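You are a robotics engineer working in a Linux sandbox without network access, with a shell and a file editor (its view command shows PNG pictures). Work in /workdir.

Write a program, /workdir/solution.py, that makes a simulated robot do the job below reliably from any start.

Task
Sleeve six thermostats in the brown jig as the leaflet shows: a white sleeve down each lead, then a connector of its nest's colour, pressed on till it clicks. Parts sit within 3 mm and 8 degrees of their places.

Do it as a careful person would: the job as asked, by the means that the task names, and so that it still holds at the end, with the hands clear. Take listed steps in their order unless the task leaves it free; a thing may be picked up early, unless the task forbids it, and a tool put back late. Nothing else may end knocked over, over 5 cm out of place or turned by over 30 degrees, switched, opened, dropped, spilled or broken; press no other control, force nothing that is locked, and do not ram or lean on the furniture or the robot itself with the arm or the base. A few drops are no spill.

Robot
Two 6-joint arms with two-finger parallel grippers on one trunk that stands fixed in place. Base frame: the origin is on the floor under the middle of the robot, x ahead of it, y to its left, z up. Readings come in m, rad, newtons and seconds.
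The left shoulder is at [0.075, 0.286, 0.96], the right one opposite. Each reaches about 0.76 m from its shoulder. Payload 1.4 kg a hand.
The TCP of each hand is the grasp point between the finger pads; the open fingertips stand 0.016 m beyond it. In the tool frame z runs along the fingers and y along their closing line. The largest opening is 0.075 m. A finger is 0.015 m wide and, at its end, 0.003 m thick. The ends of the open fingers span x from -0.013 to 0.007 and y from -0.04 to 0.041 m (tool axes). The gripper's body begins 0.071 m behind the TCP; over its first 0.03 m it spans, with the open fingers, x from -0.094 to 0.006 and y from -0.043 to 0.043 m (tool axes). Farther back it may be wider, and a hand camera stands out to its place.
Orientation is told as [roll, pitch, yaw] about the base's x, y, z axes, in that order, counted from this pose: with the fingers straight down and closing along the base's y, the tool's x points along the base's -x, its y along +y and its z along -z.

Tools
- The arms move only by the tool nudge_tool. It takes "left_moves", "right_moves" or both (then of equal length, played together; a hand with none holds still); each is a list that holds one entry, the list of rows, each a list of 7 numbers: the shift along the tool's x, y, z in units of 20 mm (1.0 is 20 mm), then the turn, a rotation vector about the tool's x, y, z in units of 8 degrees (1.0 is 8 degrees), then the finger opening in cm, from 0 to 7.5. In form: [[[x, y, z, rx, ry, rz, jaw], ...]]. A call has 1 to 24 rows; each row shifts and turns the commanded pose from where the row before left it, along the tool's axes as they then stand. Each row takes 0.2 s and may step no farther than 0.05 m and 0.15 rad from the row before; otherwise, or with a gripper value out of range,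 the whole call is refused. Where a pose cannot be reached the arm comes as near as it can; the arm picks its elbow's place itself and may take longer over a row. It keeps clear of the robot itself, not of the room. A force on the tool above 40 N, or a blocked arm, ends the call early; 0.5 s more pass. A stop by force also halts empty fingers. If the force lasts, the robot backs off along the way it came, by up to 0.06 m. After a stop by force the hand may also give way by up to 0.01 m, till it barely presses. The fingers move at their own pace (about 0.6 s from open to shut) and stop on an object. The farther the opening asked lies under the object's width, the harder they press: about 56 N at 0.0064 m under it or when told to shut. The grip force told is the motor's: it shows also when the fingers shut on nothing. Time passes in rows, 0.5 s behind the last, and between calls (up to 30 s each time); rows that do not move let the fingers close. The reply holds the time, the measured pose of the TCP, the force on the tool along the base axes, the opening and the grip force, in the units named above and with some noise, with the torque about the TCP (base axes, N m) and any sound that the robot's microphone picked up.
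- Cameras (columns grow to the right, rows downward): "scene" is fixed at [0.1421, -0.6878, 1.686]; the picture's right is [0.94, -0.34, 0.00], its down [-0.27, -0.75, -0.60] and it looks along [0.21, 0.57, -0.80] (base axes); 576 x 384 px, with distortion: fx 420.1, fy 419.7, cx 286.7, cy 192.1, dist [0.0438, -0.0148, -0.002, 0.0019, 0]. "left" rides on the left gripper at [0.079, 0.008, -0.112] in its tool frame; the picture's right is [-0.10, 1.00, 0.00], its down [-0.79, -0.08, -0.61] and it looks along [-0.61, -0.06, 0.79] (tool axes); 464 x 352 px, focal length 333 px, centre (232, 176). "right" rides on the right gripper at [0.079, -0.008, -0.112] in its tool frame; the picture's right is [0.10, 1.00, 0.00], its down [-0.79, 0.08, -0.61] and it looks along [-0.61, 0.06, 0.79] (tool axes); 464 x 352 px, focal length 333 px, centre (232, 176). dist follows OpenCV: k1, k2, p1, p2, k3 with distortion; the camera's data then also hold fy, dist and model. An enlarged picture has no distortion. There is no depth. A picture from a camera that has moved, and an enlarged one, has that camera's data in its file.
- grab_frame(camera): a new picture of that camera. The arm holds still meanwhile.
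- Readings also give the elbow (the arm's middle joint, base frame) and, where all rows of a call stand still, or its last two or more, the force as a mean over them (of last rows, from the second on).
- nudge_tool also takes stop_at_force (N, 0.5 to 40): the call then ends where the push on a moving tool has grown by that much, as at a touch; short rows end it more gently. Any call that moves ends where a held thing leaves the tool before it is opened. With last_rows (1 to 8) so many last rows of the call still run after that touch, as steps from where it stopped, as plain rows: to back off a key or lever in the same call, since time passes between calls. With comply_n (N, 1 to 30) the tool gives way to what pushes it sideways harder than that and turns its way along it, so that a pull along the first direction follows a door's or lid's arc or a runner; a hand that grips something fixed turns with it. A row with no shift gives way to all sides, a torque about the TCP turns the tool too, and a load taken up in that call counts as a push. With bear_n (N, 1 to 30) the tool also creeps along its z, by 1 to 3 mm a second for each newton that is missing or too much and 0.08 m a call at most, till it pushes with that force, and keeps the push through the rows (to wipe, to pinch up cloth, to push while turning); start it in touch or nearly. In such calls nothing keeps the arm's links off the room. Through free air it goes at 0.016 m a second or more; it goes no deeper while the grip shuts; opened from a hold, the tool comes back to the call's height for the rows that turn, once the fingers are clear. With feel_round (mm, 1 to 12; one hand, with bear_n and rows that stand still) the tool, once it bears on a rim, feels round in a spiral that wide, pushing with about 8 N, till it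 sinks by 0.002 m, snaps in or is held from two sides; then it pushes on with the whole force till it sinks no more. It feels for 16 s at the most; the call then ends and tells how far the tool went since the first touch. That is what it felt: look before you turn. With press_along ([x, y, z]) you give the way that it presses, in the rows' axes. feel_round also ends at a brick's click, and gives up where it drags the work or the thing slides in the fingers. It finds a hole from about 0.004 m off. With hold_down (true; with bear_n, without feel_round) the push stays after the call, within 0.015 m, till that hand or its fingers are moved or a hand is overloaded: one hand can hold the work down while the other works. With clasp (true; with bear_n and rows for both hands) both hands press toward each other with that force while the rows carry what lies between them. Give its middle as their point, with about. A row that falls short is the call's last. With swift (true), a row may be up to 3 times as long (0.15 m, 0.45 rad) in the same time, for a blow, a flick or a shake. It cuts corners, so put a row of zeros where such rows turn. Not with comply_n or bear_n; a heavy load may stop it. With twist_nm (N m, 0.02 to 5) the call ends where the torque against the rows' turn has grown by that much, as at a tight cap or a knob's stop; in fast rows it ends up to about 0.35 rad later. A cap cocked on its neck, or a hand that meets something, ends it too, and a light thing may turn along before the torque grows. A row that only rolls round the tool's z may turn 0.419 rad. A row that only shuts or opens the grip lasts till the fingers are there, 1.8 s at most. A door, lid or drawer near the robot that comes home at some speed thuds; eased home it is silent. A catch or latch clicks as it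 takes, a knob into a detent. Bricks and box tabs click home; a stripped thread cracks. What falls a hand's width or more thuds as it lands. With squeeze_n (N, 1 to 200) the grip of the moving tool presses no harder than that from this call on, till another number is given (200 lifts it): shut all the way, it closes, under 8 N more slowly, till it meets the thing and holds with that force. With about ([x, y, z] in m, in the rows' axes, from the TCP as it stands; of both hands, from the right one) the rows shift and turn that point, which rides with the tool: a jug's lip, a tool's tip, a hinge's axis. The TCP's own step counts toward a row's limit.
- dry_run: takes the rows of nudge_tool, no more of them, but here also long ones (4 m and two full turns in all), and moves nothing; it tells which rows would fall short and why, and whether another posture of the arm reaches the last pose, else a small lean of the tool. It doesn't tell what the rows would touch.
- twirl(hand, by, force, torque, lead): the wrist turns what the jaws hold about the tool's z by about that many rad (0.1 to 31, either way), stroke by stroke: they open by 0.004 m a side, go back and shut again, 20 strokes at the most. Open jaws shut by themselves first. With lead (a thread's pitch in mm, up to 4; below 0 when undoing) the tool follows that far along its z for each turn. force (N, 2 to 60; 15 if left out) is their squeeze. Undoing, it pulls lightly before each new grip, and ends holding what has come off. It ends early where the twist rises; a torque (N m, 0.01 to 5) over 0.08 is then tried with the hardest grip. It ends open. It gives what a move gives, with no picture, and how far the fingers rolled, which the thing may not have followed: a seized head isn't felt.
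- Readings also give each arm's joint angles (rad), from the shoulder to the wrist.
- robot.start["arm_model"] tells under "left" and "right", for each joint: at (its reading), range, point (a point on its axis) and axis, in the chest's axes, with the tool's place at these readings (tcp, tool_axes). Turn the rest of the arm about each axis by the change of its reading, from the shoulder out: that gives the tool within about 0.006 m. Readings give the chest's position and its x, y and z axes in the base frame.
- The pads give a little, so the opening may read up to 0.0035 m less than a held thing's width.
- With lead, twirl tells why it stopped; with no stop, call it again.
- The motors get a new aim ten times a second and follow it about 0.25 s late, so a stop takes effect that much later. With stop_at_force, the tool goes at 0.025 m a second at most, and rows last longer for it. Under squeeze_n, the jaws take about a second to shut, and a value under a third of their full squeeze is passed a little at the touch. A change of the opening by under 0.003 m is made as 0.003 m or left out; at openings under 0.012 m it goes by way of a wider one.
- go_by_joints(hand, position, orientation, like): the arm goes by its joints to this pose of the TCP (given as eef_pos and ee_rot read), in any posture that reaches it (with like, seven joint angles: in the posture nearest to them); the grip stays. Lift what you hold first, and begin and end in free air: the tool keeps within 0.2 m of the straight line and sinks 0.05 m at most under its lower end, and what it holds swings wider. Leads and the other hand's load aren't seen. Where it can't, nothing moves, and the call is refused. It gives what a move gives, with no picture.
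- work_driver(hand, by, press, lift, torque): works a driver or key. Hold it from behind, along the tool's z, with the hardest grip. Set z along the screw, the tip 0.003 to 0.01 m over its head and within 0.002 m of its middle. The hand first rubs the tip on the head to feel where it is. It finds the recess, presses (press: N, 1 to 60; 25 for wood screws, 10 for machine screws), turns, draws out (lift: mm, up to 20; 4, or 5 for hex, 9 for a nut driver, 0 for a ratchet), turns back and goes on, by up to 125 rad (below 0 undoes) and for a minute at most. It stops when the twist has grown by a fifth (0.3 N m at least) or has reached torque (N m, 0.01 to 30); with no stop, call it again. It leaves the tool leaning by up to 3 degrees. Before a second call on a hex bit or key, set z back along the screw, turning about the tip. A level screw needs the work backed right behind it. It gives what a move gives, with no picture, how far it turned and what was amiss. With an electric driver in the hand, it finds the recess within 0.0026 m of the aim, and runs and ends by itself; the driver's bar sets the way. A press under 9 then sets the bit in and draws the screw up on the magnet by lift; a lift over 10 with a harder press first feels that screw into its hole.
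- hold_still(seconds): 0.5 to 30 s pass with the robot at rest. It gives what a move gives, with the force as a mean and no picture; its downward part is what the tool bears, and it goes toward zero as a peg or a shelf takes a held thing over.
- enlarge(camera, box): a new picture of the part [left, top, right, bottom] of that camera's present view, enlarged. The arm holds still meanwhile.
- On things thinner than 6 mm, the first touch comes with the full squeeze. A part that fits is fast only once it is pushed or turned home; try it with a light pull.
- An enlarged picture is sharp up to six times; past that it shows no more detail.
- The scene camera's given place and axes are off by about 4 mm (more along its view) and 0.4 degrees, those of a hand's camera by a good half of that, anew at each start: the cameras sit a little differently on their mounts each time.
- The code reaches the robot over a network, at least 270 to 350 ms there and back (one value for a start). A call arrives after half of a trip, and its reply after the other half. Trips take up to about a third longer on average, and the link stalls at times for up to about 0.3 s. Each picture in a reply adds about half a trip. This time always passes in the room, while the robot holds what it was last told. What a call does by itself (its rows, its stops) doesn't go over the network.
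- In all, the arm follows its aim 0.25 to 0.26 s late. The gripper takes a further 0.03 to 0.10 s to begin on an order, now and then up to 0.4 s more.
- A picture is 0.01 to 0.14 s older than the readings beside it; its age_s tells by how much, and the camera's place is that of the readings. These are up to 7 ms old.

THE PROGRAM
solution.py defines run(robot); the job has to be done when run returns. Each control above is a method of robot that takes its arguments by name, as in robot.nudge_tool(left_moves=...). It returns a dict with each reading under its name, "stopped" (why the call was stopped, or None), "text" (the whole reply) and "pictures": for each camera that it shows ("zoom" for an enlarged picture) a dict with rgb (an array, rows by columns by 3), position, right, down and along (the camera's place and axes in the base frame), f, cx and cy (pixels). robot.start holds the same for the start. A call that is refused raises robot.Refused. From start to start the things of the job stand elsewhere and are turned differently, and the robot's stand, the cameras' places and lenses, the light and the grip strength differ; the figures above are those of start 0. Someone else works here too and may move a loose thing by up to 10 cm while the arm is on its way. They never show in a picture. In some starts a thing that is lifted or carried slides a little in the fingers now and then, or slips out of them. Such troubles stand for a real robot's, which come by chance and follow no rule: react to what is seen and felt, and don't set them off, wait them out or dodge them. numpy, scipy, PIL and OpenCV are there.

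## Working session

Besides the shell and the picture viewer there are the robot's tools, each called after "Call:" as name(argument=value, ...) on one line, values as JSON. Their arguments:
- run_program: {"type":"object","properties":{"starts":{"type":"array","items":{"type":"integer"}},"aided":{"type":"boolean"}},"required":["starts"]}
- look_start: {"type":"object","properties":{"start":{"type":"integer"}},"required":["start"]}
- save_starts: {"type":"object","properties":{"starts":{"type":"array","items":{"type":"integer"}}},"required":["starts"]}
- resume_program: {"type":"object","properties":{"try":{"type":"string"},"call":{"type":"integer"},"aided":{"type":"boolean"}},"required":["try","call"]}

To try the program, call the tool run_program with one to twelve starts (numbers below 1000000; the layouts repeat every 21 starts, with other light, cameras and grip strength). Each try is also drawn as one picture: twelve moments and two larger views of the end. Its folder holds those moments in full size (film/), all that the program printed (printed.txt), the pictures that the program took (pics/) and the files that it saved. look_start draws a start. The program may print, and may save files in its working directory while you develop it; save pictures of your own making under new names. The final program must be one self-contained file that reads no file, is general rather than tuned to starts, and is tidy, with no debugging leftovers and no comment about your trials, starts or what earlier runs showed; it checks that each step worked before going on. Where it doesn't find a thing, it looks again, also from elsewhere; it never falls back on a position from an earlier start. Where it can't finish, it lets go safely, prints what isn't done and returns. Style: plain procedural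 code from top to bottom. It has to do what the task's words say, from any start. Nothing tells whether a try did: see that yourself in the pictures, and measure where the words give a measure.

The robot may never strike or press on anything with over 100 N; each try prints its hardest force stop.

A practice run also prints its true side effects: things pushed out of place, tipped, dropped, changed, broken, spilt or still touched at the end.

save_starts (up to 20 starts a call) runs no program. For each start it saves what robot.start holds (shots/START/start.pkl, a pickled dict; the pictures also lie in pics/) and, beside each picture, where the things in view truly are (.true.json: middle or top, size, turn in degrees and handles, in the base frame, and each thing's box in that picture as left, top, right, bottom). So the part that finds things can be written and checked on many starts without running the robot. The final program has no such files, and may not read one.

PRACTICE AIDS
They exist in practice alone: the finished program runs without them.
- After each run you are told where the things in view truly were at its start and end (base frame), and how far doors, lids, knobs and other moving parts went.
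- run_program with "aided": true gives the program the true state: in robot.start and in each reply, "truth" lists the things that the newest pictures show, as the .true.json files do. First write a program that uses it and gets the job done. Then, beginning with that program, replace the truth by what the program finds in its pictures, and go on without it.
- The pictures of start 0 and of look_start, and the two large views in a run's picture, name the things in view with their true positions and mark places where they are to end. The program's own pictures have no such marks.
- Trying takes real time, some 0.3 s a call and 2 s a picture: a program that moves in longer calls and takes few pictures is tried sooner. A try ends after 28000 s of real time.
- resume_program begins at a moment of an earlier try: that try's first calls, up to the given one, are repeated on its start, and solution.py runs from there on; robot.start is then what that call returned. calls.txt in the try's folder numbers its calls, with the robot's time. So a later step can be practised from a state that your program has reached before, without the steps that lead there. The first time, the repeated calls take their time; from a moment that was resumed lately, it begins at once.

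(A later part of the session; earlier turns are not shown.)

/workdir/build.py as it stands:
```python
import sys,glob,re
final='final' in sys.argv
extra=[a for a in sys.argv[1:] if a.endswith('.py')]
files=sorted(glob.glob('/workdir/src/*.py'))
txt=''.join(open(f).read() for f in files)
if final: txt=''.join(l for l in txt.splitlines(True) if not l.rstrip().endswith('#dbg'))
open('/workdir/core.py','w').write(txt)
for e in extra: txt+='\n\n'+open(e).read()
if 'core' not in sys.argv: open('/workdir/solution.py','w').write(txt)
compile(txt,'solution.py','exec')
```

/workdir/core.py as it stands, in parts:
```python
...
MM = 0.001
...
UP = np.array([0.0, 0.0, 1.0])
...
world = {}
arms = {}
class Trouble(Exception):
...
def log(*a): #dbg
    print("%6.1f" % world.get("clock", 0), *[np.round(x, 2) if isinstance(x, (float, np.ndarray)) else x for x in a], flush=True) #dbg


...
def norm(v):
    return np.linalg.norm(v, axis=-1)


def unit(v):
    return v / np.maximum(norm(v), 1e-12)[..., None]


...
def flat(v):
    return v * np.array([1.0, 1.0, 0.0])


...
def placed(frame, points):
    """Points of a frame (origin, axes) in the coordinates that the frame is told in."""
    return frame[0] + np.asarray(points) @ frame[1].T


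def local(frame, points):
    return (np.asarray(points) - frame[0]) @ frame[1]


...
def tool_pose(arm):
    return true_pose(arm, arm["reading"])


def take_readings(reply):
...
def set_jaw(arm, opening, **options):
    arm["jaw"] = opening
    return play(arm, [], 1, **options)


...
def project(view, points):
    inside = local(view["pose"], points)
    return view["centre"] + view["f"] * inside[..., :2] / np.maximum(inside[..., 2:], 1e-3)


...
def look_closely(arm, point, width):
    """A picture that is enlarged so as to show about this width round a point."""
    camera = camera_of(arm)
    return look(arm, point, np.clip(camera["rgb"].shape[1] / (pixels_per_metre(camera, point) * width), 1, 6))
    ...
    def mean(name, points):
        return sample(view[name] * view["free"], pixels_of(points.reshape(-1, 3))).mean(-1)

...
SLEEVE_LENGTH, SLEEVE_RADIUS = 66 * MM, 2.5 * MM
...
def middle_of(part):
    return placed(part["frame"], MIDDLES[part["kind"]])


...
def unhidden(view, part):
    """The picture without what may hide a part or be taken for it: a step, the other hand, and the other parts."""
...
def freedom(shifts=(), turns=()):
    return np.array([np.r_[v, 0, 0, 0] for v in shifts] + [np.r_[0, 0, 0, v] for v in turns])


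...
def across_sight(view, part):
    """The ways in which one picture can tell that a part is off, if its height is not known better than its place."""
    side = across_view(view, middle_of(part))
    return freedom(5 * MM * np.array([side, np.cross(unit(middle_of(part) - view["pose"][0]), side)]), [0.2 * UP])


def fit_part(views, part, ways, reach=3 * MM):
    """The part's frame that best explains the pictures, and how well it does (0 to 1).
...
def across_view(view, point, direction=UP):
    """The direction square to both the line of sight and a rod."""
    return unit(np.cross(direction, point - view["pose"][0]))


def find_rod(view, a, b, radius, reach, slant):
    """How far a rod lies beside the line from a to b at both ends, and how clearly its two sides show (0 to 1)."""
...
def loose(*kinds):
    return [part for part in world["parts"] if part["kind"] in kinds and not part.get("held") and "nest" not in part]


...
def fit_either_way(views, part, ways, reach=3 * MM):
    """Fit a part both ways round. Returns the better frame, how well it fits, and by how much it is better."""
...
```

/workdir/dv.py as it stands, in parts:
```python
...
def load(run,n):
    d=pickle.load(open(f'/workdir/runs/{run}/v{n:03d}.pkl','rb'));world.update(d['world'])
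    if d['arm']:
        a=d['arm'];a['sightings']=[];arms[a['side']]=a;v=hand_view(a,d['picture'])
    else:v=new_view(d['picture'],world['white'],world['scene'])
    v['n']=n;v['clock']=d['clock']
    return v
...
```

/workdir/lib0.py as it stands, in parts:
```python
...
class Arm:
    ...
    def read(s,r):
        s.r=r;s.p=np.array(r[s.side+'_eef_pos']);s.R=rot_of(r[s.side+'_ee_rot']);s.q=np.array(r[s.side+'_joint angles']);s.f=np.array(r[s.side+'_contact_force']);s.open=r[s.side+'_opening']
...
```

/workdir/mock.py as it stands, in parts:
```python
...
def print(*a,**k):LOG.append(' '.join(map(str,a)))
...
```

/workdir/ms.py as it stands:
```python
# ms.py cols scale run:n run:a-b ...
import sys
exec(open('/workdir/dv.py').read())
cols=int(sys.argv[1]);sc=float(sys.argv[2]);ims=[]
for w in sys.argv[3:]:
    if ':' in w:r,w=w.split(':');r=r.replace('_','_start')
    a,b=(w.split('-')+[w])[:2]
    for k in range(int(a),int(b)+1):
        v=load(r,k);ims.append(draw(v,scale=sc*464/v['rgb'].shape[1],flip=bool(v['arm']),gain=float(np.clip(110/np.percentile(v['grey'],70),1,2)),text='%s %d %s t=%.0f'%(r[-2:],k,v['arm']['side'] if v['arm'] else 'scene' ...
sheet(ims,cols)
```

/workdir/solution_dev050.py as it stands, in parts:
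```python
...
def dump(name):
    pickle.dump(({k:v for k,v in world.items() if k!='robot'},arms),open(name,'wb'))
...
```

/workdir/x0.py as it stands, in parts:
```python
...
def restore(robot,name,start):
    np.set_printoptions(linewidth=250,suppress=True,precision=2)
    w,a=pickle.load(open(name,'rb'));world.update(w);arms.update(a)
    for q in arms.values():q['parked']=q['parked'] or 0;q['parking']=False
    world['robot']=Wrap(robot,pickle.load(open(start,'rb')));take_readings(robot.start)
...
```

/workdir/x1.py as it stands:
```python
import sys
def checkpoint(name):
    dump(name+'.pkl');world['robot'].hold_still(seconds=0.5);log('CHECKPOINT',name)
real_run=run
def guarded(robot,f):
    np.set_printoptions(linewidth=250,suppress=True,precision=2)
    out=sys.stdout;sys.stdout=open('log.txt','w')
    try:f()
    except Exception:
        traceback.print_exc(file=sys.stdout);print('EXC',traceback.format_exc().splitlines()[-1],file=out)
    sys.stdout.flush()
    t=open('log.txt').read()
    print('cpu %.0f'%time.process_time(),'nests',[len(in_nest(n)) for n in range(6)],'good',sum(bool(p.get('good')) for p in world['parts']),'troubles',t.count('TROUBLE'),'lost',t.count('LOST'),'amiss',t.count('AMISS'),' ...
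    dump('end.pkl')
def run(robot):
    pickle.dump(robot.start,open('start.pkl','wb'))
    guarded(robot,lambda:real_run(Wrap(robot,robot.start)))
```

```bash
cd /workdir && cat src/30_move.py | cut -c1-200
```

```text
# ---------------------------------------------------------------- moving

# Spread of what makes the true hand differ from its reading: joint offsets, sag of the
# joints under the arm's weight, and the shift and tilt of the arm's foot.
ERROR_SPREAD = np.r_[np.full(6, 1.5 * DEG), np.full(4, 2.0 * DEG), np.full(3, 8 * MM), np.full(2, 0.3 * DEG)]
JOINT_OFFSETS, FOOT_SHIFT = slice(0, 6), slice(10, 13)
SWING_PLAY = 0.15 * DEG
CRUISE = TABLE + 0.135
PAD_GIVE = 3.5 * MM


def error_basis(arm, p, axes):
    """Shift and turn of the hand (6 rows) for each kind of error (columns)."""
    joints = posture(arm, p, axes)[2]
    across = joints["across"]
    hinges = [(UP, arm["base"]), (across, joints["shoulder"]), (across, joints["elbow"]), (across, joints["knuckle"]),
              (joints["pivot"], joints["wrist"]), (axes[:, 2], joints["wrist"])]
    columns = [np.r_[np.cross(axis, p - at), axis] for axis, at in hinges]
    weight = joints["wrist"] + 0.05 * axes[:, 2]
    columns += [columns[i] * dot(np.cross(weight - hinges[i][1], -UP), hinges[i][0]) / lever
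                for i, lever in ((1, 0.5), (2, 0.4), (3, 0.2), (4, 0.2))]
    columns += [np.r_[e, 0, 0, 0] for e in np.eye(3)]
    columns += [np.r_[np.cross(e, p - arm["base"]), e] for e in np.eye(3)[:2]]
    return np.array(columns).T


def pose_error(arm, p, axes):
    basis = error_basis(arm, p, axes)
    return basis @ arm["errors"] + basis[:, 0] * arm["slack"]


def follow_swing(arm, p, axes):
    """The arm trails its first motor by the play of the gear."""
    swing = heading(p + axes @ arm["wrist"] - arm["base"])
    arm["slack"] = np.clip(arm["slack"] - wrap(swing - arm.get("swing", swing)), -SWING_PLAY, SWING_PLAY)
    arm["swing"] = swing


def learn_errors(arm, reading, tool, information):
    """Fit the arm's errors to all the times that its camera saw where the hand truly was; the newest counts most."""
    basis = error_basis(arm, *reading)
    error = np.r_[tool[0] - reading[0], turn_of(tool[1] @ reading[1].T)] - basis[:, 0] * arm["slack"]
    to_camera = np.eye(6)
    to_camera[:3, 3:] = np.cross(np.eye(3), tool[1] @ arm["mount"][0]).T
    doubt = np.linalg.inv(to_camera.T @ information @ to_camera + np.diag(np.repeat([400.0, 4.0], 3)))
    arm["sightings"] = arm["sightings"][-40:] + [(basis, error, doubt)]
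    total, pull = np.diag(1 / ERROR_SPREAD ** 2), np.zeros(len(ERROR_SPREAD))
    for age, (basis, error, doubt) in enumerate(reversed(arm["sightings"])):
        weight = np.linalg.inv(doubt + np.diag(np.repeat([0.5 * MM, 0.15 * DEG], 3) ** 2) * (1 + age))
        total, pull = total + basis.T @ weight @ basis, pull + basis.T @ weight @ error
    arm["errors"] = np.linalg.solve(total, pull)


def true_pose(arm, reading):
    error = pose_error(arm, *reading)
    return reading[0] + error[:3], turn(error[3:]) @ reading[1]


def reading_for(arm, p, axes):
    error = pose_error(arm, p, axes)
    error = pose_error(arm, p - error[:3], turn(-error[3:]) @ axes)
    return p - error[:3], turn(-error[3:]) @ axes


def tool_pose(arm):
    return true_pose(arm, arm["reading"])


def take_readings(reply):
    world["clock"] = reply["clock"]
    for side, arm in arms.items():
        arm["reading"] = (np.array(reply[side + "_eef_pos"]),
                          Rotation.from_euler("xyz", reply[side + "_ee_rot"]).as_matrix() @ TOOL_DOWN)
        follow_swing(arm, *arm["reading"])
        arm["opening"] = reply[side + "_opening"]
        arm["force"] = np.array(reply[side + "_contact_force"])


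def play(arm, poses, rest=0, **options):
    """Send the commanded pose through these poses, told as readings. Returns the last reply."""
    rows = []
    for p, axes in poses:
        rows.append([*local(arm["aim"], p) / 0.02, *turn_of(arm["aim"][1].T @ axes) / (8 * DEG), arm["jaw"] * 100])
        arm["aim"] = (p, axes)
    for p, axes in poses[:-2]:
        follow_swing(arm, p, axes)
    rows += [[0, 0, 0, 0, 0, 0, arm["jaw"] * 100]] * rest
    for first in range(0, len(rows), 24):
        moves = {arm["side"] + "_moves": [np.array(rows[first:first + 24], float).tolist()]}
        try:
            reply = world["robot"].nudge_tool(**moves, **options)
        except world["robot"].Refused as refusal:
            arm["aim"] = arm["reading"]
            raise Trouble("a move was refused: %s" % refusal) from None
        take_readings(reply)
        if reply["stopped"]:
            log("STOPPED", arm["side"], reply["stopped"], arm["force"]) #dbg
            arm["aim"] = arm["reading"]
            break
    if arm["load"] is not None and (arm["opening"] < arm["width"] - PAD_GIVE or "left the tool" in reply["text"]):
        arm["load"] = None
        raise Trouble("a part slipped out of the %s hand" % arm["side"])
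    return reply


def straight(start, goal, pace=0.03, swing=0.12):
    spin = turn_of(goal[1] @ start[1].T)
    count = int(max(norm(goal[0] - start[0]) / pace, norm(spin) / swing)) + 1
    return [(start[0] + t * (goal[0] - start[0]), turn(t * spin) @ start[1]) for t in np.arange(1, count + 1) / count]


def by_joints(arm, start, goal):
    shift = arm["errors"][FOOT_SHIFT]
    first, last = (posture(arm, p - shift, axes)[0] for p, axes in (start, goal))
    count = 2
    while True:
        poses = [pose_at(arm, first + t * (last - first)) for t in np.linspace(0, 1, count + 1)]
        poses = [(p + shift, axes) for p, axes in poses]
        excess = max(max(norm(b[0] - a[0]) / 0.04, norm(turn_of(b[1] @ a[1].T)) / 0.14) for a, b in zip(poses, poses[1:]))
        if excess <= 1:
            return poses[1:]
        count = int(count * excess) + 1


def stacked(poses):
    return np.array([pose[0] for pose in poses]), np.array([pose[1] for pose in poses])


def way_up(arm, pose, height):
    """Poses from this one on till all of the hand is above the height: straight up, then drawn in, leant and turned if the
    joints need that. None if the hand cannot get so high."""
    p, axes = pose
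    out, least = unit(flat(p - arm["base"])), min(0.06, joint_room(arm, p, axes) - 0.001)
    for twists in ([0], [-30, -15, -7, 7, 15, 30]):
        choices = np.array(combinations(np.arange(0, 0.21, 0.02), np.arange(-30, 41, 10) * DEG, np.array(twists) * DEG))
        pulls, leans, twists = choices[:, np.argsort((1, 0.1, 0.1) @ abs(choices), kind="stable")]
        turned = turn(np.outer(leans, np.cross(out, UP))) @ turn(np.outer(twists, UP)) @ axes
        points = p - np.outer(pulls, out)
        points[:, 2] += np.maximum(height - lowest_point(arm, points, turned), 0)
        good = np.flatnonzero(joint_room(arm, points, turned) > least)
        if len(good):
            upright = straight(pose, (flat(p) + points[good[0], 2] * UP, axes), 0.02)
            poses = [pose] + upright[:np.cumprod(joint_room(arm, *stacked(upright)) > least).sum()]
            return poses + straight(poses[-1], (points[good[0]], turned[good[0]]), 0.02)
    return None


def way_is_free(arm, poses, tight):
    """The way must keep its distance, less of it if tight; it may be about as close to things as its two ends are."""
    p, axes = stacked(poses)
    p, axes = np.vstack([p, (p[1:] + p[:-1]) / 2]), np.vstack([axes, axes[1:]])
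    ends = [0, len(poses) - 1]
    room = joint_room(arm, p, axes)
    if room.min() < min(0.02, room[ends].min() - (0.03 if tight else 0.001)):
        return False
    wanted, slack = ((1 * MM, 3 * MM), 4 * MM) if tight else ((6 * MM, 10 * MM), 1 * MM)
    return all(gaps.min() > min(least, gaps[ends].min() - slack) for gaps, least in zip(clearance(arm, p, axes, arm["jaw"]), wanted))


def find_way(arm, goal, tight=False):
    """The legs of a free way, each its poses and how exactly it has to end; None if there is no such way.

    The rise is a leg of its own: rows count from the command, and a hand that bears on something is bent away from that.
    """
    start = tool_pose(arm)
    if norm(goal[0] - start[0]) < 0.07 and norm(turn_of(goal[1] @ start[1].T)) < 0.5:
        if way_is_free(arm, [start] + straight(start, goal, 0.01), False):
            return [(straight(start, goal), 10 * MM)]
    swings = [posture(arm, *pose)[0][0] for pose in (start, goal)]
    tucked = [[], [pose_at(arm, [np.mean(swings), 0.1, 1.5, 1.0, 0, 0])],
              [pose_at(arm, [swing, -0.4, 1.8, 1.0, 0, 0]) for swing in swings]]
    for between in tucked:
        for height in CRUISE + np.array([15, 40, 0, 100]) * MM:
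            up, down = way_up(arm, start, height), way_up(arm, goal, height)
            if up is None or down is None:
                continue
            stops = [up[-1]] + between + [down[-1]]
            middle = sum((by_joints(arm, a, b) for a, b in zip(stops, stops[1:])), [])
            high = lowest_point(arm, *stacked(middle)).min() > min(height - 12 * MM, CRUISE + 3 * MM)
            if high and way_is_free(arm, up + middle + down[::-1], tight):
                rises, sinks = (int(norm(way[-1][0] - way[0][0]) > 5 * MM) for way in (up, down))
                return [(up[1:], 12 * MM)] * rises + [(middle, (4 if sinks else 10) * MM)] + [(down[-2::-1], 4 * MM)] * sinks
    return None


def follow(arm, poses, within):
    """Go through poses and come to rest near the last one."""
    start, goal = tool_pose(arm), poses[-1]
    for _ in range(4):
        arm["aim"] = arm["reading"]
        readings = [arm["aim"]]
        for pose in poses:
            readings += straight(readings[-1], reading_for(arm, *pose), 0.048, 0.148)
        reply = play(arm, readings[1:-1] + straight(readings[-2], readings[-1], 0.008, 0.05), 1)
        if reply["stopped"]:
            raise Trouble("the %s arm was stopped on its way" % arm["side"])
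        here, poses, barred = tool_pose(arm), [goal], "robot's body" in reply["text"]
        if norm(goal[0] - here[0]) < within and norm(turn_of(goal[1] @ here[1].T)) < 2 * DEG:
            return
        if barred and norm(goal[0] - here[0]) > 0.03:
            break
    log("off goal", arm["side"], (goal[0] - here[0]) / MM, turn_of(goal[1] @ here[1].T) / DEG) #dbg
    if norm(goal[0] - here[0]) > 2 * within:
        if barred and norm(here[0] - start[0]) < 0.03:
            # A hand that is caught at the robot's own body gets free by moving away from it.
            arm["aim"] = arm["reading"]
            step(arm, 12 * MM * unit(flat(here[0] - arm["base"])), rest=1)
        raise Trouble("the %s arm did not get to its goal" % arm["side"])


def travel(arm, p, axes):
    """Take the hand to a pose through free air, over the top of the things on the bench."""
    other = other_arm(arm)
    may_yield = not arm["parking"] and other["load"] is None
    for swing in [None] + [swing for swing in PARKING_SWINGS if may_yield and swing > other["parked"]]:
        if swing:
            park(other, swing)
        last_try = not may_yield or other["parked"] >= PARKING_SWINGS[-1]
        if arms_gap(arm, p, axes, arm["jaw"], other, tool_pose(other))[0] > (0.012 if last_try else 0.025):
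            legs = find_way(arm, (p, axes)) or (last_try or other["parked"]) and find_way(arm, (p, axes), True)
            if legs:
                arm.update(parked=0, hemmed_in=0)
                for leg in legs:
                    follow(arm, *leg)
                return
    arm["hemmed_in"] += 1
    here = tool_pose(arm)
    if arm["hemmed_in"] > 1 and lowest_point(arm, *here)[0] < CRUISE - 0.01:
        # A hand that time after time finds no way out goes up as it came down, however close that is.
        follow(arm, (way_up(arm, here, CRUISE) or [here, (here[0] + 0.03 * UP, here[1])])[1:], 10 * MM)
    raise Trouble("no free way for the %s arm" % arm["side"])


def park(arm, swing=PARKING_SWINGS[0]):
    """Fold the arm up to its own side, out of the way of the other one and of the scene camera."""
    if arm["parked"] == swing:
        return
    arm["parking"] = True
    try:
        travel(arm, *parked_pose(arm, swing))
    finally:
        arm["parking"] = False
    arm["parked"] = swing


def step(arm, shift=np.zeros(3), spin=np.zeros(3), about=None, pace=0.01, rest=0, **options):
    """Shift the commanded pose, and turn it about a point."""
    p, axes = arm["aim"]
    lever = np.zeros(3) if about is None else tool_pose(arm)[0] - about
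    goal = (p + shift + turn(spin) @ lever - lever, turn(spin) @ axes)
    return play(arm, straight(arm["aim"], goal, pace), rest, **options)


def set_jaw(arm, opening, **options):
    arm["jaw"] = opening
    return play(arm, [], 1, **options)
```

```bash
cd /workdir && cat > t52.py <<'EOF'
import os,sys,re,glob
os.environ['OMP_NUM_THREADS']='1';os.environ['OPENBLAS_NUM_THREADS']='1'
exec(open('/workdir/dv.py').read())
out=[]
for d in sorted(glob.glob('runs/%s_start*'%sys.argv[1])):
    r=d[5:];L=open(d+'/log.txt').read().splitlines()
    for i,l in enumerate(L):
        if 'TAKE connector' not in l:continue
        n=None;touch=None;res=''
        for m in L[i+1:i+60]:
            if 'line up' in m:n=int(m.split('line up')[1].split()[0])
            if ' touch ' in m:touch=float(re.findall(r'[-\d.]+',m.split('touch')[1])[2])
            if 'TROUBLE' in m or 'shut' in m:res=m[7:45];break
        if n is None:continue
        v=load(r,n)
        ax=project(v,np.array([middle_of(p) for p in world['parts']]))
        P=[p for p in world['parts'] if p['kind']=='connector' and 'nest' not in p]
        part=min(P,key=lambda p:norm(project(v,middle_of(p))-np.array(v['rgb'].shape[1::-1])/2))
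        u=unhidden(v,part)
        f0,q0,_=fit_either_way([u],part,across_sight(v,part),5*MM)
        p1=dict(part,frame=f0)
        sight=unit(middle_of(p1)-v['pose'][0])
        ways=np.vstack([across_sight(v,p1),freedom([15*MM*sight])])
        f1,q1=fit_part([u],p1,ways,1.5*MM)
        dz=middle_of(dict(part,frame=f1))[2]-middle_of(part)[2]
        out.append((r,n,part['colour'],dz/MM,touch,q0,q1,res,sight[2],norm(flat(middle_of(part)-world['jig'][0]))))
        print('%s %3d %-6s dz %5.1f touch %s q %.2f %.2f %s'%out[-1][:8],flush=True)
pickle.dump(out,open('t52_%s.pkl'%sys.argv[1],'wb'))
EOF
sed -i 's/^def log(\*a.*/&/' core.py; (python3 t52.py 050 > /tmp/a.txt 2>&1 & python3 t52.py 048 > /tmp/b.txt 2>&1; wait); grep -v either /tmp/a.txt | awk '$7!="None"' | sort -k7 -n | awk 'NR%2==0' | cut -c1-110 | tail -60
```

```text
050_start5025  26 red    dz  -1.1 touch -1.7 q 0.97 0.97 shut connector 8.1
050_start5019 296 red    dz   1.0 touch -0.96 q 0.97 0.98 shut connector 8.0
050_start5023 249 blue   dz  -2.6 touch -0.73 q 0.91 0.92 shut connector 7.9
050_start5032 338 blue   dz   1.4 touch -0.34 q 0.95 0.98 shut connector 7.8
050_start5036  45 yellow dz  -0.3 touch -0.19 q 0.97 0.97 shut connector 8.2
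050_start5023 204 red    dz  -0.6 touch 0.08 q 0.98 0.98 shut connector 7.9
050_start5028  37 yellow dz  -0.0 touch 0.12 q 0.95 0.95 shut connector 8.3
050_start5027  80 yellow dz   0.0 touch 0.25 q 0.96 0.96 shut connector 7.9
050_start5019  57 yellow dz  -3.6 touch 0.61 q 0.87 0.89 shut connector 8.0
050_start5029  49 red    dz   1.1 touch 0.8 q 0.95 0.97 shut connector 8.1
050_start5029  33 yellow dz   2.0 touch 0.85 q 0.96 0.97 shut connector 7.7
050_start5019  48 red    dz   1.0 touch 0.92 q 0.94 0.95 shut connector 7.8
050_start5019 290 blue   dz   1.9 touch 1.06 q 0.95 0.97 shut connector 8.0
050_start5023 288 red    dz  -1.2 touch 1.19 q 0.98 0.99 shut connector 7.9
050_start5039  32 blue   dz  -3.4 touch 1.23 q 0.95 0.97 shut connector 8.2
050_start5025 331 yellow dz  -1.1 touch 1.32 q 0.95 0.95 shut connector 8.0
050_start5021 211 red    dz   0.5 touch 1.34 q 0.95 0.96 shut connector 8.0
050_start5032  38 red    dz  -0.6 touch 1.35 q 0.97 0.97 shut connector 8.1
050_start5029  55 blue   dz   2.7 touch 1.37 q 0.94 0.96 shut connector 8.1
050_start5019 315 blue   dz   0.3 touch 1.5 q 0.97 0.97 shut connector 7.7
050_start5023 228 blue   dz   2.8 touch 1.58 q 0.97 0.99 shut connector 7.9
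050_start5028 210 red    dz   0.6 touch 1.61 q 0.98 0.98 shut connector 8.0
050_start5027  74 yellow dz   0.7 touch 1.8 q 0.84 0.84 shut connector 7.9
050_start5019 242 red    dz  -0.3 touch 1.97 q 0.97 0.97 shut connector 7.8
050_start5019 226 yellow dz   0.6 touch 2.0 q 0.94 0.94 shut connector 8.0
050_start5032  54 yellow dz  -0.8 touch 2.04 q 0.96 0.96 shut connector 7.8
050_start5021 267 blue   dz   1.6 touch 2.07 q 0.96 0.96 shut connector 8.0
050_start5023 254 yellow dz   1.4 touch 2.08 q 0.95 0.95 shut connector 8.3
050_start5025 352 yellow dz  -0.5 touch 2.14 q 0.97 0.97 shut connector 7.8
050_start5028 279 blue   dz   2.1 touch 2.16 q 0.96 0.97 shut connector 8.3
050_start5028 248 yellow dz   0.5 touch 2.26 q 0.92 0.93 shut connector 8.0
050_start5032  44 red    dz   2.8 touch 2.5 q 0.96 0.98 shut connector 8.1
050_start5027 293 yellow dz   0.5 touch 2.57 q 0.95 0.95 shut connector 7.7
050_start5023 269 red    dz   1.5 touch 2.75 q 0.92 0.93 shut connector 8.3
050_start5032 243 blue   dz  -0.3 touch 2.85 q 0.97 0.97 shut connector 8.1
050_start5034 223 blue   dz   3.6 touch 2.88 q 0.94 0.96 shut connector 7.7
050_start5027 278 blue   dz   1.1 touch 2.93 q 0.96 0.97 shut connector 7.9
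050_start5019 257 yellow dz  -0.1 touch 2.95 q 0.96 0.96 shut connector 7.8
050_start5023 304 blue   dz   2.3 touch 3.03 q 0.96 0.97 shut connector 8.1
050_start5036 213 red    dz   1.8 touch 3.18 q 0.95 0.95 shut connector 7.8
050_start5032 342 blue   dz   2.0 touch 3.21 q 0.96 0.98 shut connector 7.8
050_start5023 208 yellow dz   1.4 touch 3.36 q 0.97 0.97 shut connector 8.3
050_start5025  34 red    dz   3.2 touch 3.42 q 0.93 0.95 shut connector 8.0
050_start5026 260 red    dz   2.0 touch 3.51 q 0.96 0.98 shut connector 8.0
050_start5032 282 yellow dz  -0.3 touch 3.57 q 0.96 0.96 shut connector 7.8
050_start5027 308 red    dz   0.5 touch 3.68 q 0.93 0.94 shut connector 7.7
050_start5034  49 yellow dz   4.7 touch 3.88 q 0.94 0.97 shut connector 7.7
050_start5026 243 blue   dz   1.9 touch 4.0 q 0.95 0.96 shut connector 7.7
050_start5026 228 red    dz   0.9 touch 4.14 q 0.95 0.96 shut connector 7.7
050_start5026  57 blue   dz   5.1 touch 4.18 q 0.91 0.95 shut connector 8.0
050_start5036  33 red    dz   3.6 touch 4.23 q 0.91 0.94 shut connector 8.2
050_start5025 250 blue   dz   4.3 touch 4.39 q 0.95 0.99 shut connector 7.7
050_start5036 296 yellow dz   2.7 touch 4.66 q 0.94 0.96 shut connector 8.2
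050_start5036 280 blue   dz   3.9 touch 4.85 q 0.94 0.97 shut connector 7.8
050_start5039 313 red    dz  10.2 touch 6.15 q 0.86 0.97 shut connector 0.0
050_start5034 293 red    dz   4.6 touch 6.78 q 0.93 0.97 shut connector 7.7
050_start5034 278 yellow dz   6.6 touch 7.28 q 0.89 0.95 shut connector 7.7
050_start5034 275 blue   dz   7.6 touch 8.22 q 0.91 0.97 TROUBLE: the fingers came down on some
050_start5026 298 yellow dz   2.1 touch 18.52 q 0.97 0.99 TROUBLE: the fingers came down on some
```

```bash
cd /workdir && python3 - <<'EOF'
import pickle,numpy as np
o=pickle.load(open('t52_050.pkl','rb'))+pickle.load(open('t52_048.pkl','rb'))
g=[x for x in o if x[4] is not None and x[4]<12]
for c in ('red','blue','yellow',None):
    a=np.array([(x[3],x[4]) for x in g if c in(None,x[2])])
    k=np.polyfit(a[:,0],a[:,1],1);print(c,len(a),'corr %.2f'%np.corrcoef(a.T)[0,1],k.round(2),'diff mean %.2f sd %.2f'%((a[:,1]-a[:,0]).mean(),(a[:,1]-a[:,0]).std()),'touch mean %.2f sd %.2f'%(a[:,1].mean(),a[:,1].std()),'res %.2f'%(a[:,1]-np.polyval(k,a[:,0])).std())
for x in sorted(o,key=lambda x:-max(abs(x[3]),x[4] or 0))[:32]:print('%s %3d %-6s dz %5.1f touch %s q %.2f %.2f %s %.2f dist %.2f'%x)
print()
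for x in sorted(g,key=lambda x:-abs(x[3]+1.5-x[4]))[:8]:print('%s %3d %-6s dz %5.1f touch %s q %.2f %.2f %s %.2f dist %.2f'%x)
EOF
```

```text
red 80 corr 0.44 [0.45 1.85] diff mean 1.16 sd 1.96 touch mean 2.40 sd 1.87 res 1.68
blue 82 corr 0.67 [0.47 1.77] diff mean 1.06 sd 2.10 touch mean 2.40 sd 1.99 res 1.48
yellow 79 corr 0.43 [0.42 2.12] diff mean 1.86 sd 1.84 touch mean 2.31 sd 1.70 res 1.53
None 241 corr 0.53 [0.44 1.92] diff mean 1.35 sd 2.00 touch mean 2.37 sd 1.86 res 1.57
048_start4218 295 yellow dz -45.9 touch None q 0.39 0.76 TROUBLE: the connector is not between  -0.88 dist 0.33
048_start4207 524 yellow dz   1.7 touch 20.8 q 0.98 0.98 TROUBLE: the fingers came down on some -0.97 dist 0.33
050_start5026 298 yellow dz   2.1 touch 18.52 q 0.97 0.99 TROUBLE: the fingers came down on some -0.92 dist 0.33
048_start4207 494 yellow dz   1.7 touch 18.33 q 0.98 0.99 TROUBLE: the fingers came down on some -0.93 dist 0.33
048_start4220 297 red    dz  10.6 touch 12.33 q 0.86 0.97 TROUBLE: the fingers came down on some -0.97 dist 0.38
050_start5039 313 red    dz  10.2 touch 6.15 q 0.86 0.97 shut connector 0.0 -0.97 dist 0.38
050_start5034 310 blue   dz   9.8 touch 8.96 q 0.88 0.98 TROUBLE: the fingers came down on some -1.00 dist 0.37
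048_start4207 529 yellow dz   1.5 touch 8.34 q 0.98 0.98 TROUBLE: the fingers came down on some -0.97 dist 0.33
048_start4211 300 red    dz   2.3 touch 8.26 q 0.86 0.87 TROUBLE: the fingers came down on some -1.00 dist 0.37
050_start5034 275 blue   dz   7.6 touch 8.22 q 0.91 0.97 TROUBLE: the fingers came down on some -0.99 dist 0.37
050_start5034 314 blue   dz   7.9 touch None q 0.89 0.97 TROUBLE: the right hand met something -1.00 dist 0.37
050_start5034 317 blue   dz   6.9 touch 7.36 q 0.92 0.98 shut connector 7.9 -0.96 dist 0.37
048_start4203 240 blue   dz  -7.3 touch -0.75 q 0.76 0.81 shut connector 8.2 -0.42 dist 0.28
050_start5034 278 yellow dz   6.6 touch 7.28 q 0.89 0.95 shut connector 7.7 -0.97 dist 0.36
050_start5029 253 blue   dz   7.1 touch 0.69 q 0.89 0.97 shut connector 8.1 -0.97 dist 0.15
050_start5026 319 blue   dz   4.6 touch 6.98 q 0.95 0.98 TROUBLE: the fingers came down on some -1.00 dist 0.33
050_start5034 293 red    dz   4.6 touch 6.78 q 0.93 0.97 shut connector 7.7 -0.99 dist 0.11
048_start4211 277 red    dz   4.3 touch 6.6 q 0.93 0.95 TROUBLE: the fingers came down on some -0.95 dist 0.37
050_start5026 288 blue   dz   4.3 touch 6.37 q 0.97 0.99 TROUBLE: the fingers came down on some -0.99 dist 0.33
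048_start4211  57 yellow dz   6.0 touch 4.32 q 0.86 0.89 shut connector 8.1 -0.96 dist 0.13
050_start5029 320 blue   dz   5.8 touch -0.63 q 0.91 0.98 shut connector 8.1 -0.97 dist 0.23
050_start5026 309 yellow dz   1.6 touch 5.72 q 0.98 0.98 shut connector 25.5 -0.96 dist 0.33
048_start4207 503 blue   dz   2.4 touch 5.49 q 0.98 0.99 shut connector 25.5 -0.99 dist 0.33
048_start4207 507 blue   dz   4.6 touch 5.35 q 0.94 0.97 shut connector 7.6 -1.00 dist 0.23
048_start4220  47 blue   dz  -5.3 touch 1.62 q 0.92 0.94 shut connector 8.0 -0.80 dist 0.02
050_start5034  55 blue   dz   5.3 touch 4.33 q 0.92 0.96 shut connector 8.1 -0.78 dist 0.24
050_start5029 301 red    dz   5.1 touch -1.43 q 0.92 0.98 shut connector 8.1 -0.97 dist 0.20
050_start5026  57 blue   dz   5.1 touch 4.18 q 0.91 0.95 shut connector 8.0 -1.00 dist 0.16
050_start5036 280 blue   dz   3.9 touch 4.85 q 0.94 0.97 shut connector 7.8 -0.99 dist 0.36
050_start5036 264 yellow dz   0.7 touch 4.83 q 0.93 0.94 shut connector 7.8 -0.97 dist 0.22
048_start4207 542 yellow dz   1.9 touch 4.74 q 0.96 0.97 shut connector 7.6 -1.00 dist 0.23
050_start5019  63 blue   dz  -4.7 touch 0.1 q 0.85 0.86 shut connector 8.0 -0.46 dist 0.15

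050_start5029 301 red    dz   5.1 touch -1.43 q 0.92 0.98 shut connector 8.1 -0.97 dist 0.20
050_start5029 320 blue   dz   5.8 touch -0.63 q 0.91 0.98 shut connector 8.1 -0.97 dist 0.23
050_start5029 253 blue   dz   7.1 touch 0.69 q 0.89 0.97 shut connector 8.1 -0.97 dist 0.15
050_start5029 234 red    dz   3.0 touch -2.89 q 0.94 0.96 shut connector 8.1 -0.92 dist 0.10
050_start5029 271 yellow dz   3.8 touch -0.79 q 0.95 0.98 shut connector 7.7 -0.97 dist 0.15
050_start5039 313 red    dz  10.2 touch 6.15 q 0.86 0.97 shut connector 0.0 -0.97 dist 0.38
048_start4220  47 blue   dz  -5.3 touch 1.62 q 0.92 0.94 shut connector 8.0 -0.80 dist 0.02
048_start4207 529 yellow dz   1.5 touch 8.34 q 0.98 0.98 TROUBLE: the fingers came down on some -0.97 dist 0.33
```

```bash
cd /workdir && for r in 036 038 040 045 048 050; do echo -n "$r sleeves: "; cat runs/${r}_start*/log.txt | grep -c "shut sleeve"; for f in runs/${r}_start*/log.txt; do grep -B6 -A1 "STOPPED.*limit" $f | grep -E "TAKE|STOPPED|shut|line up" | sed -e 's/stopped in row.*limit at/LIMIT/' -e 's/(the readings.*one//' | cut -c1-120 | sed "s|^|${f:5:13} |"; done; done 2>/dev/null | head -70
```

```text
036 sleeves: 62
038 sleeves: 70
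038_start1014  532.0   line up 88 [-7.11  7.7  -1.49] 0.88
038_start1014  537.4   line up 89 [-2.36 -3.82 -4.14] 0.84
038_start1014  543.1   line up 90 [-6.13  3.23 -3.27] 0.89
038_start1014  548.1 STOPPED right LIMIT 47 N  [-10.1   1.3   5.5]
038_start1014  997.0 STOPPED right LIMIT 40 N  [-2.5  2.   1.3]
038_start1024  976.8 TAKE sleeve None right cost 0.56 pitch 25.0 grip [ 0.  0. 38.] 25.0
038_start1024  986.7   line up 145 [ 0.01 -0.21  0.  ] 0.89
038_start1024  992.0 STOPPED right LIMIT 891 N  [-0.8  0.1  1.2]
038_start1024  992.0 shut sleeve 0.0
040 sleeves: 71
040_start2023 2939.2 STOPPED right LIMIT 41 N  [-2.8  2.5 14.1]
040_start2023 3075.2 STOPPED right LIMIT 42 N  [-3.3 -0.3 16.4]
040_start2027  882.0 TAKE sleeve None right cost 0.56 pitch 25.0 grip [ 0.  0. 38.] 25.0
040_start2027  891.4   line up 139 [ 0.05 -0.84  0.  ] 0.89
040_start2027  898.8 STOPPED right LIMIT 510 N  [1.2 0.2 5. ]
040_start2027  898.8 shut sleeve 68.6
045 sleeves: 75
045_start3016 1037.7   line up 139 [1.   0.61 1.07] 0.86
045_start3016 1043.9 shut thermostat 0.8
045_start3016 1071.3 STOPPED right LIMIT 40 N  [-5.5 -2.   0.5]
045_start3016 1103.3 STOPPED right LIMIT 40 N  [ 3.6  0.3 -1.4]
048 sleeves: 73
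050 sleeves: 71
050_start5034 1229.0 TAKE sleeve None right cost 0.41 pitch 25.0 grip [ 0.  0. 55.] 25.0
050_start5034 1239.1   line up 182 [-0.05  0.55  0.  ] 0.93
050_start5034 1247.0 STOPPED right LIMIT 62 N  [ 0.1 -0.1  0.3]
050_start5034 1247.0 shut sleeve 4.8
050_start5034 2164.7   line up 313 [ 4.04  0.49 -0.07] 0.87
050_start5034 2169.0   line up 314 [ 2.01  0.67 -0.  ] 0.89
050_start5034 2172.1 STOPPED right LIMIT 42 N  [-7.5 -1.6  7.8]
```

```bash
cd /workdir && python3 - <<'EOF'
import glob,re,collections
C=collections.Counter();G=collections.Counter()
for d in sorted(glob.glob('runs/04[58]_start*')+glob.glob('runs/050_start*')):
    L=open(d+'/log.txt').read().splitlines()
    calls=[(float(l.split()[1]),l.split()[3]) for l in open(d+'/calls.txt') if l[0].isdigit()]
    for i,l in enumerate(L):
        if 'TAKE sleeve' in l:G[d[5:8],l.split('grip')[1].split(']')[0].split()[-1]]+=1
        if 'shut sleeve' in l:
            j=max(k for k in range(i) if 'line up' in L[k])
            t0,t1=float(L[j].split()[0]),float(l.split()[0])
            n=sum(t0+0.6<t<t1+0.05 and c=='nudge_tool' for t,c in calls)-1
            C[n]+=1
            if '5034' in d:print(d,t0,n,L[j][8:],l[8:])
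print(sorted(C.items()));print(sorted(G.items()))
EOF
python3 ms.py 3 1.3 050_5034:181-183
```

```text
runs/050_start5034 970.6 5  line up 149 [-0.04  0.52  0.  ] 0.93 hut sleeve 4.0
runs/050_start5034 1065.1 4  line up 160 [-0.08  1.16  0.  ] 0.93 hut sleeve 4.0
runs/050_start5034 1159.4 4  line up 171 [-0.04  0.52  0.  ] 0.94 hut sleeve 3.7
runs/050_start5034 1239.1 5  line up 182 [-0.05  0.55  0.  ] 0.93 hut sleeve 4.8
runs/050_start5034 1318.6 4  line up 193 [-0.08  1.1   0.  ] 0.94 hut sleeve 3.7
runs/050_start5034 1400.3 5  line up 204 [-0.13  1.68  0.  ] 0.93 hut sleeve 4.0
[(0, 3), (1, 11), (2, 7), (3, 9), (4, 15), (5, 169), (6, 2), (8, 1), (10, 1), (13, 1)]
[(('045', '24.39'), 1), (('045', '30.36'), 1), (('045', '39.5'), 1), (('045', '46.'), 5), (('045', '55.'), 67), (('048', '21.65'), 1), (('048', '36.36'), 1), (('048', '37.97'), 1), (('048', '38.'), 1), (('048', '46.'), 9), (('048', '55.'), 61), (('050', '46.'), 10), (('050', '55.'), 61)]
```

View /workdir/pics/a.png

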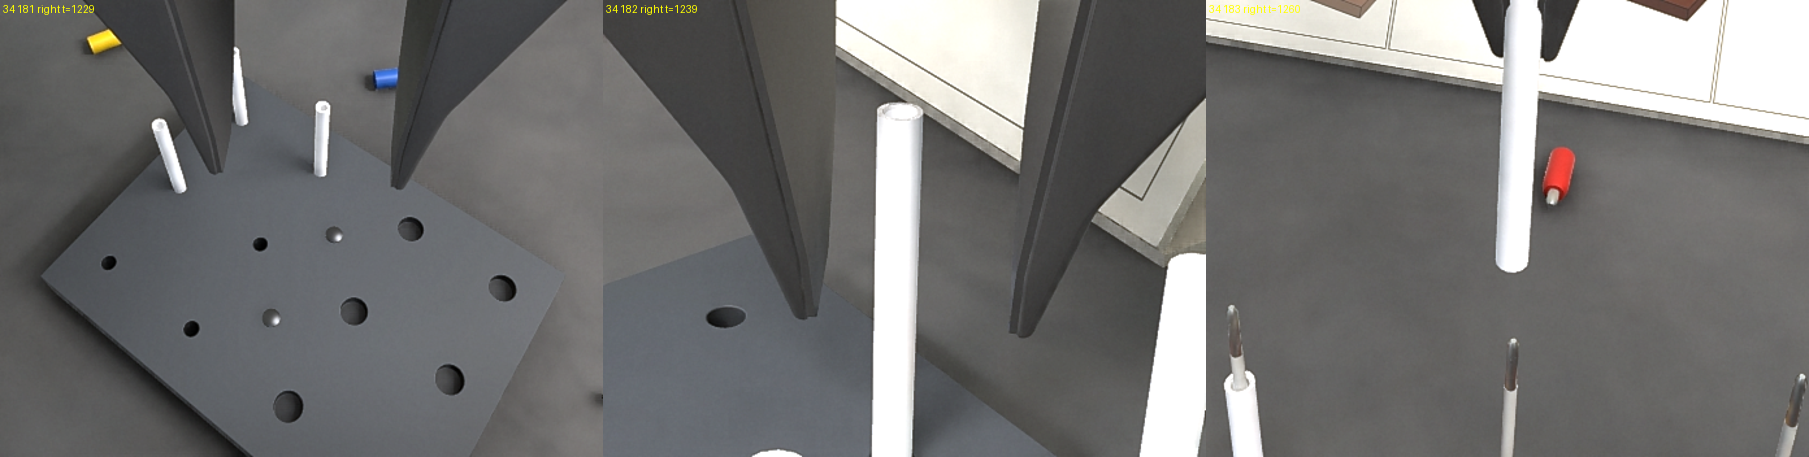

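```bash
cd /workdir && cat x7.py | cut -c1-250; sed -n 1,60p x0.py | cut -c1-220; awk '$2>1236 && $2<1250' runs/050_start5034/calls.txt; ls runs | tail -3
```

```text
def run(robot):
    R='/workdir/runs/048_start4207/'
    restore(robot,R+'sleeve.pkl',R+'start.pkl')
    for q in arms.values():q['aim']=q['reading']
    def job():
        do_job();any(attempt(stand_back) for _ in range(4));report()
    guarded(robot,job)
def setup(robot):
    np.set_printoptions(linewidth=250,suppress=True,precision=2)
    world.update(robot=robot,boxes=[((np.zeros(3),np.eye(3)),(-0.15,-0.43,0.78),(0.165,0.43,0.895))],parts=[])
    for side in SIDES: arms[side]=new_arm(side,robot.start)
    take_readings(robot.start)
    for a in arms.values():a['aim']=a['reading']
    v=new_view(robot.start['pictures']['scene'],np.ones(3));world['scene']=v['pose'];world['white']=white_balance(v['rgb'])
    for a in arms.values():
        a['white']=white_balance(robot.start['pictures'][a['side']]['rgb'])
        travel(a,*pose_at(a,[0,-0.1,1.3,0.7,0,0]));calibrate_camera(a)
        park(a)
    v=look(None);x=find_jig(v)
    world['jig']=level_frame(x,JIG_TOP)
    v=look(None,world['jig'][0],2.5);x,q=fit_level(v,JIG_EDGES,x,JIG_TOP,(8,4,2,2));log('jig',x*1000,q)
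    world['jig']=level_frame(x,JIG_TOP);world['colours']=[COLOURS[i] for i in dot_colours(v).argmax(1)]
    v=look(None,placed(world['jig'],(0,-0.2,0)),2);h=find_holder(v)
    world['holder']=level_frame(h,HOLDER_TOP)
    v=look(None,world['holder'][0],4);h,q=fit_level(v,HOLDER_EDGES,h,HOLDER_TOP,(8,4,2,2));world['holder']=level_frame(h,HOLDER_TOP)
    world['boxes']+=[(world['jig'],(-0.032,-0.156,-0.02),(0.024,0.156,0)),(world['holder'],(-0.084,-0.062,-0.02),(0.084,0.062,0.0)),((placed(world['jig'],(0.17,0,-0.014)),world['jig'][1]@turn(np.array([0,0.52,0]))),(0,-0
    rng=np.random.default_rng(1)
    for a in arms.values():
        n=0
        for k in range(3000):
            R=tool_axes(rng.uniform(-2.5,2.5),rng.uniform(-0.2,0.9));T=placed(world['jig'],(0,rng.uniform(-0.1,0.1),0))
            d=R@a['mount'][1]@unit(np.array([rng.uniform(-0.2,0.2),-0.27,1]));p=T-d*rng.uniform(0.2,0.32)-R@a['mount'][0]
            if joint_room(a,p,R)<0.1 or lowest_point(a,p,R)[0]<0.865 or min(clearance(a,p,R,0.075))[0]<0.02:continue
            try:travel(a,p,R)
            except Trouble as e:log(e);continue
            v=look(a);ok=locate_camera(v,7*DEG if n==0 else 3*DEG)
            n+=1
            if n==3:break
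        park(a)
def dump(name):
    pickle.dump(({k:v for k,v in world.items() if k!='robot'},arms),open(name,'wb'))
class Wrap:
    def __init__(s,robot,start): s.r=robot;s.start=start;s.n=0
    def __getattr__(s,k):
        f=getattr(s.r,k)
        if k=='Refused':return f
        def g(**kw):
            r=f(**kw);s.last=r
            odd=[l[:200] for l in r['text'].splitlines() if not l.startswith(('left_','right_','chest','truth','clock','left j','right j','taken','stops so')) and 'of its own' not in l]
            if odd:log('   TEXT',k,odd)
            return r
        return g
def restore(robot,name,start):
    np.set_printoptions(linewidth=250,suppress=True,precision=2)
    w,a=pickle.load(open(name,'rb'));world.update(w);arms.update(a)
    for q in arms.values():q['parked']=q['parked'] or 0;q['parking']=False
    world['robot']=Wrap(robot,pickle.load(open(start,'rb')));take_readings(robot.start)
def seen(name=''):
    return [t for t in world['robot'].last.get('truth',[]) if name in t['name']]
def view_pose(a,T,dist,yaw,pitch,up=0.0):
    R=tool_axes(yaw,pitch);d=R@a['mount'][1]@unit(np.array([0,-up,1]));return T-d*dist-R@a['mount'][0],R
def show(name=''):
    log(*['\n   %s %s yaw %s tilt %s z %s'%(t['name'][-12:],t['centre'],t['yaw'],t['tilt'],t['foot_top_z']) for t in seen(name)])

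def parts5():
    o=np.array([-0.0045,-0.001,0]);P=[]
    for x,y,yaw in ((0.478,0.196,160),(0.632,0.037,178),(0.585,0.182,124),(0.432,-0.044,-168),(0.692,0.234,-1),(0.402,0.019,-120)):
672 1236.3 s nudge_tool
673 1239.1 s nudge_tool
674 1239.5 s enlarge
675 1240.9 s nudge_tool
676 1242.1 s nudge_tool
677 1243.4 s nudge_tool
678 1244.6 s nudge_tool
679 1245.8 s nudge_tool
680 1247.0 s nudge_tool
681 1249.4 s nudge_tool
050_start5034
050_start5036
050_start5039
```

```bash
cd /workdir && cat > x9.py <<'EOF'
MODE='same'
def run(robot):
    R='/workdir/runs/050_start5034/'
    restore(robot,R+'sleeve.pkl',R+'start.pkl')
    d=pickle.load(open(R+'v182.pkl','rb'));world.update(d['world']);arms['right']=arm=d['arm'];arm.setdefault('sightings',[])
    before=tool_pose(arm)
    take_readings(robot.start);arm['aim']=arm['reading']
    part=min(loose('sleeve'),key=lambda p:norm(middle_of(p)-tool_pose(arm)[0]))
    def measure(tag):
        tool=tool_pose(arm);axis=UP;spot=placed(part['frame'],55*MM*UP)
        v=look_closely(arm,spot-15*MM*UP,0.08);side=across_view(v,spot)
        a,b,q=find_rod(v,spot-35*MM*UP,spot+5*MM*UP,SLEEVE_RADIUS,7*MM,3*MM)
        print(tag,'low',local(tool,spot-35*MM*UP+a*side)/MM,'high',local(tool,spot+5*MM*UP+b*side)/MM,'q %.2f'%q,'y axis',tool[1][:,1],'force',arm['force'],'open',arm['opening']/MM)
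    np.set_printoptions(linewidth=250,suppress=True,precision=2)
    print('moved since picture',local(before,tool_pose(arm)[0])/MM)
    measure('before')
    for k in range(4):
        r=set_jaw(arm,0)
        print(r['stopped'] and r['stopped'][:90],r['right_gripper_force'])
        measure('shut')
        set_jaw(arm,0.025)
        measure('open')
EOF
python3 build.py x0.py x1.py x9.py
```

```text
(no output)
```

Call:
resume_program(try="050_start5034", call=679)

```text
start 5034: the program ran to its end; ended at 1261 s after 17 calls; force stops 0; side effects: none; picture: runs/051_start5034/film.png
truly, at the start (base frame, m): stiff-lead thermostat middle [0.512, -0.122, 0.787], turned 23.0 degrees; short sleeve middle [0.229, -0.53, 0.777], turned -135.0 degrees; stiff-lead thermostat middle [0.562, -0.296, 0.787], turned -49.0 degrees; short sleeve middle [0.199, -0.56, 0.777], turned -135.0 degrees; stiff-lead thermostat middle [0.449, -0.424, 0.787], turned -83.0 degrees; short sleeve middle [0.17, -0.59, 0.777], turned -135.0 degrees; stiff-lead thermostat middle [0.618, -0.205, 0.787], turned -113.0 degrees; short sleeve middle [0.26, -0.561, 0.777], turned -135.0 degrees; stiff-lead thermostat middle [0.389, 0.007, 0.787], turned -4.0 degrees; short sleeve middle [0.231, -0.591, 0.777], turned -135.0 degrees; stiff-lead thermostat middle [0.648, -0.131, 0.787], turned -88.0 degrees; short sleeve middle [0.201, -0.621, 0.777], turned -135.0 degrees; blue connector middle [0.307, -0.574, 0.745], turned 119.0 degrees; yellow connector middle [0.352, -0.326, 0.756], turned -83.0 degrees; blue connector middle [0.119, -0.644, 0.745], turned 180.0 degrees; red connector middle [0.438, -0.474, 0.745], turned 130.0 degrees
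truly, at the end (base frame, m): stiff-lead thermostat middle [0.292, -0.394, 0.796], turned -136.0 degrees; short sleeve middle [0.427, -0.257, 0.791], turned -152.0 degrees; stiff-lead thermostat middle [0.427, -0.258, 0.796], turned -136.0 degrees; short sleeve middle [0.361, -0.326, 0.791], turned -158.0 degrees; stiff-lead thermostat middle [0.394, -0.293, 0.796], turned -135.0 degrees; short sleeve middle [0.17, -0.59, 0.777], turned -135.0 degrees; short sleeve middle [0.393, -0.293, 0.791], turned -145.0 degrees; stiff-lead thermostat middle [0.326, -0.36, 0.796], turned -135.0 degrees; short sleeve middle [0.23, -0.591, 0.777], turned -179.0 degrees; stiff-lead thermostat middle [0.36, -0.326, 0.796], turned -136.0 degrees; short sleeve middle [0.201, -0.621, 0.777], turned -135.0 degrees; blue connector middle [0.406, -0.068, 0.744], turned -80.0 degrees; yellow connector middle [0.323, -0.1, 0.744], turned -47.0 degrees; red connector middle [0.438, -0.474, 0.745], turned 130.0 degrees; yellow connector middle [0.261, -0.692, 0.745], turned -161.0 degrees; sleeving leaflet middle [0.542, -0.58, 0.873], turned -142.0 degrees
moved since picture [ 2.03  2.83 -0.43]
before low [14.88 -1.89 31.71] high [-2.07 -1.16 -4.52] q 0.93 y axis [-0.01  1.   -0.  ] force [ 1.2 -2.3 -2.5] open 24.6
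None 60.1
shut low [16.19  0.3  31.58] high [-1.04  0.23 -4.52] q 0.92 y axis [-0.01  1.   -0.01] force [ 1.5 -2.7  0.3] open 3.5
open low [15.56  0.08 32.08] high [-1.49  0.75 -4.11] q 0.92 y axis [-0.01  1.   -0.01] force [-0.4  2.  -1.4] open 24.400000000000002
None 60.2
shut low [15.54  0.26 32.07] high [-1.55  0.27 -4.1 ] q 0.92 y axis [-0.01  1.   -0.01] force [ 1.1 -1.5  0.1] open 3.5
open low [15.53  0.54 32.07] high [-1.51  1.41 -4.13] q 0.90 y axis [-0.01  1.   -0.01] force [ 1.2 -0.1 -0.7] open 24.400000000000002
None 59.6
shut low [15.91  0.1  31.89] high [-1.24  0.3  -4.25] q 0.91 y axis [-0.01  1.   -0.01] force [ 0.6 -0.3 -0.1] open 3.5
open low [15.8   0.07 31.72] high [-1.34  0.36 -4.42] q 0.91 y axis [-0.01  1.   -0.01] force [ 0.1  0.7 -0.2] open 24.400000000000002
None 60.3
shut low [15.73 -0.14 31.75] high [-1.42 -0.02 -4.38] q 0.92 y axis [-0.01  1.   -0.01] force [-0.5 -0.4 -0.7] open 3.5
open low [15.75  0.14 31.74] high [-1.36  0.98 -4.42] q 0.91 y axis [-0.    1.   -0.01] force [ 1.8  0.2 -0.2] open 24.400000000000002
```

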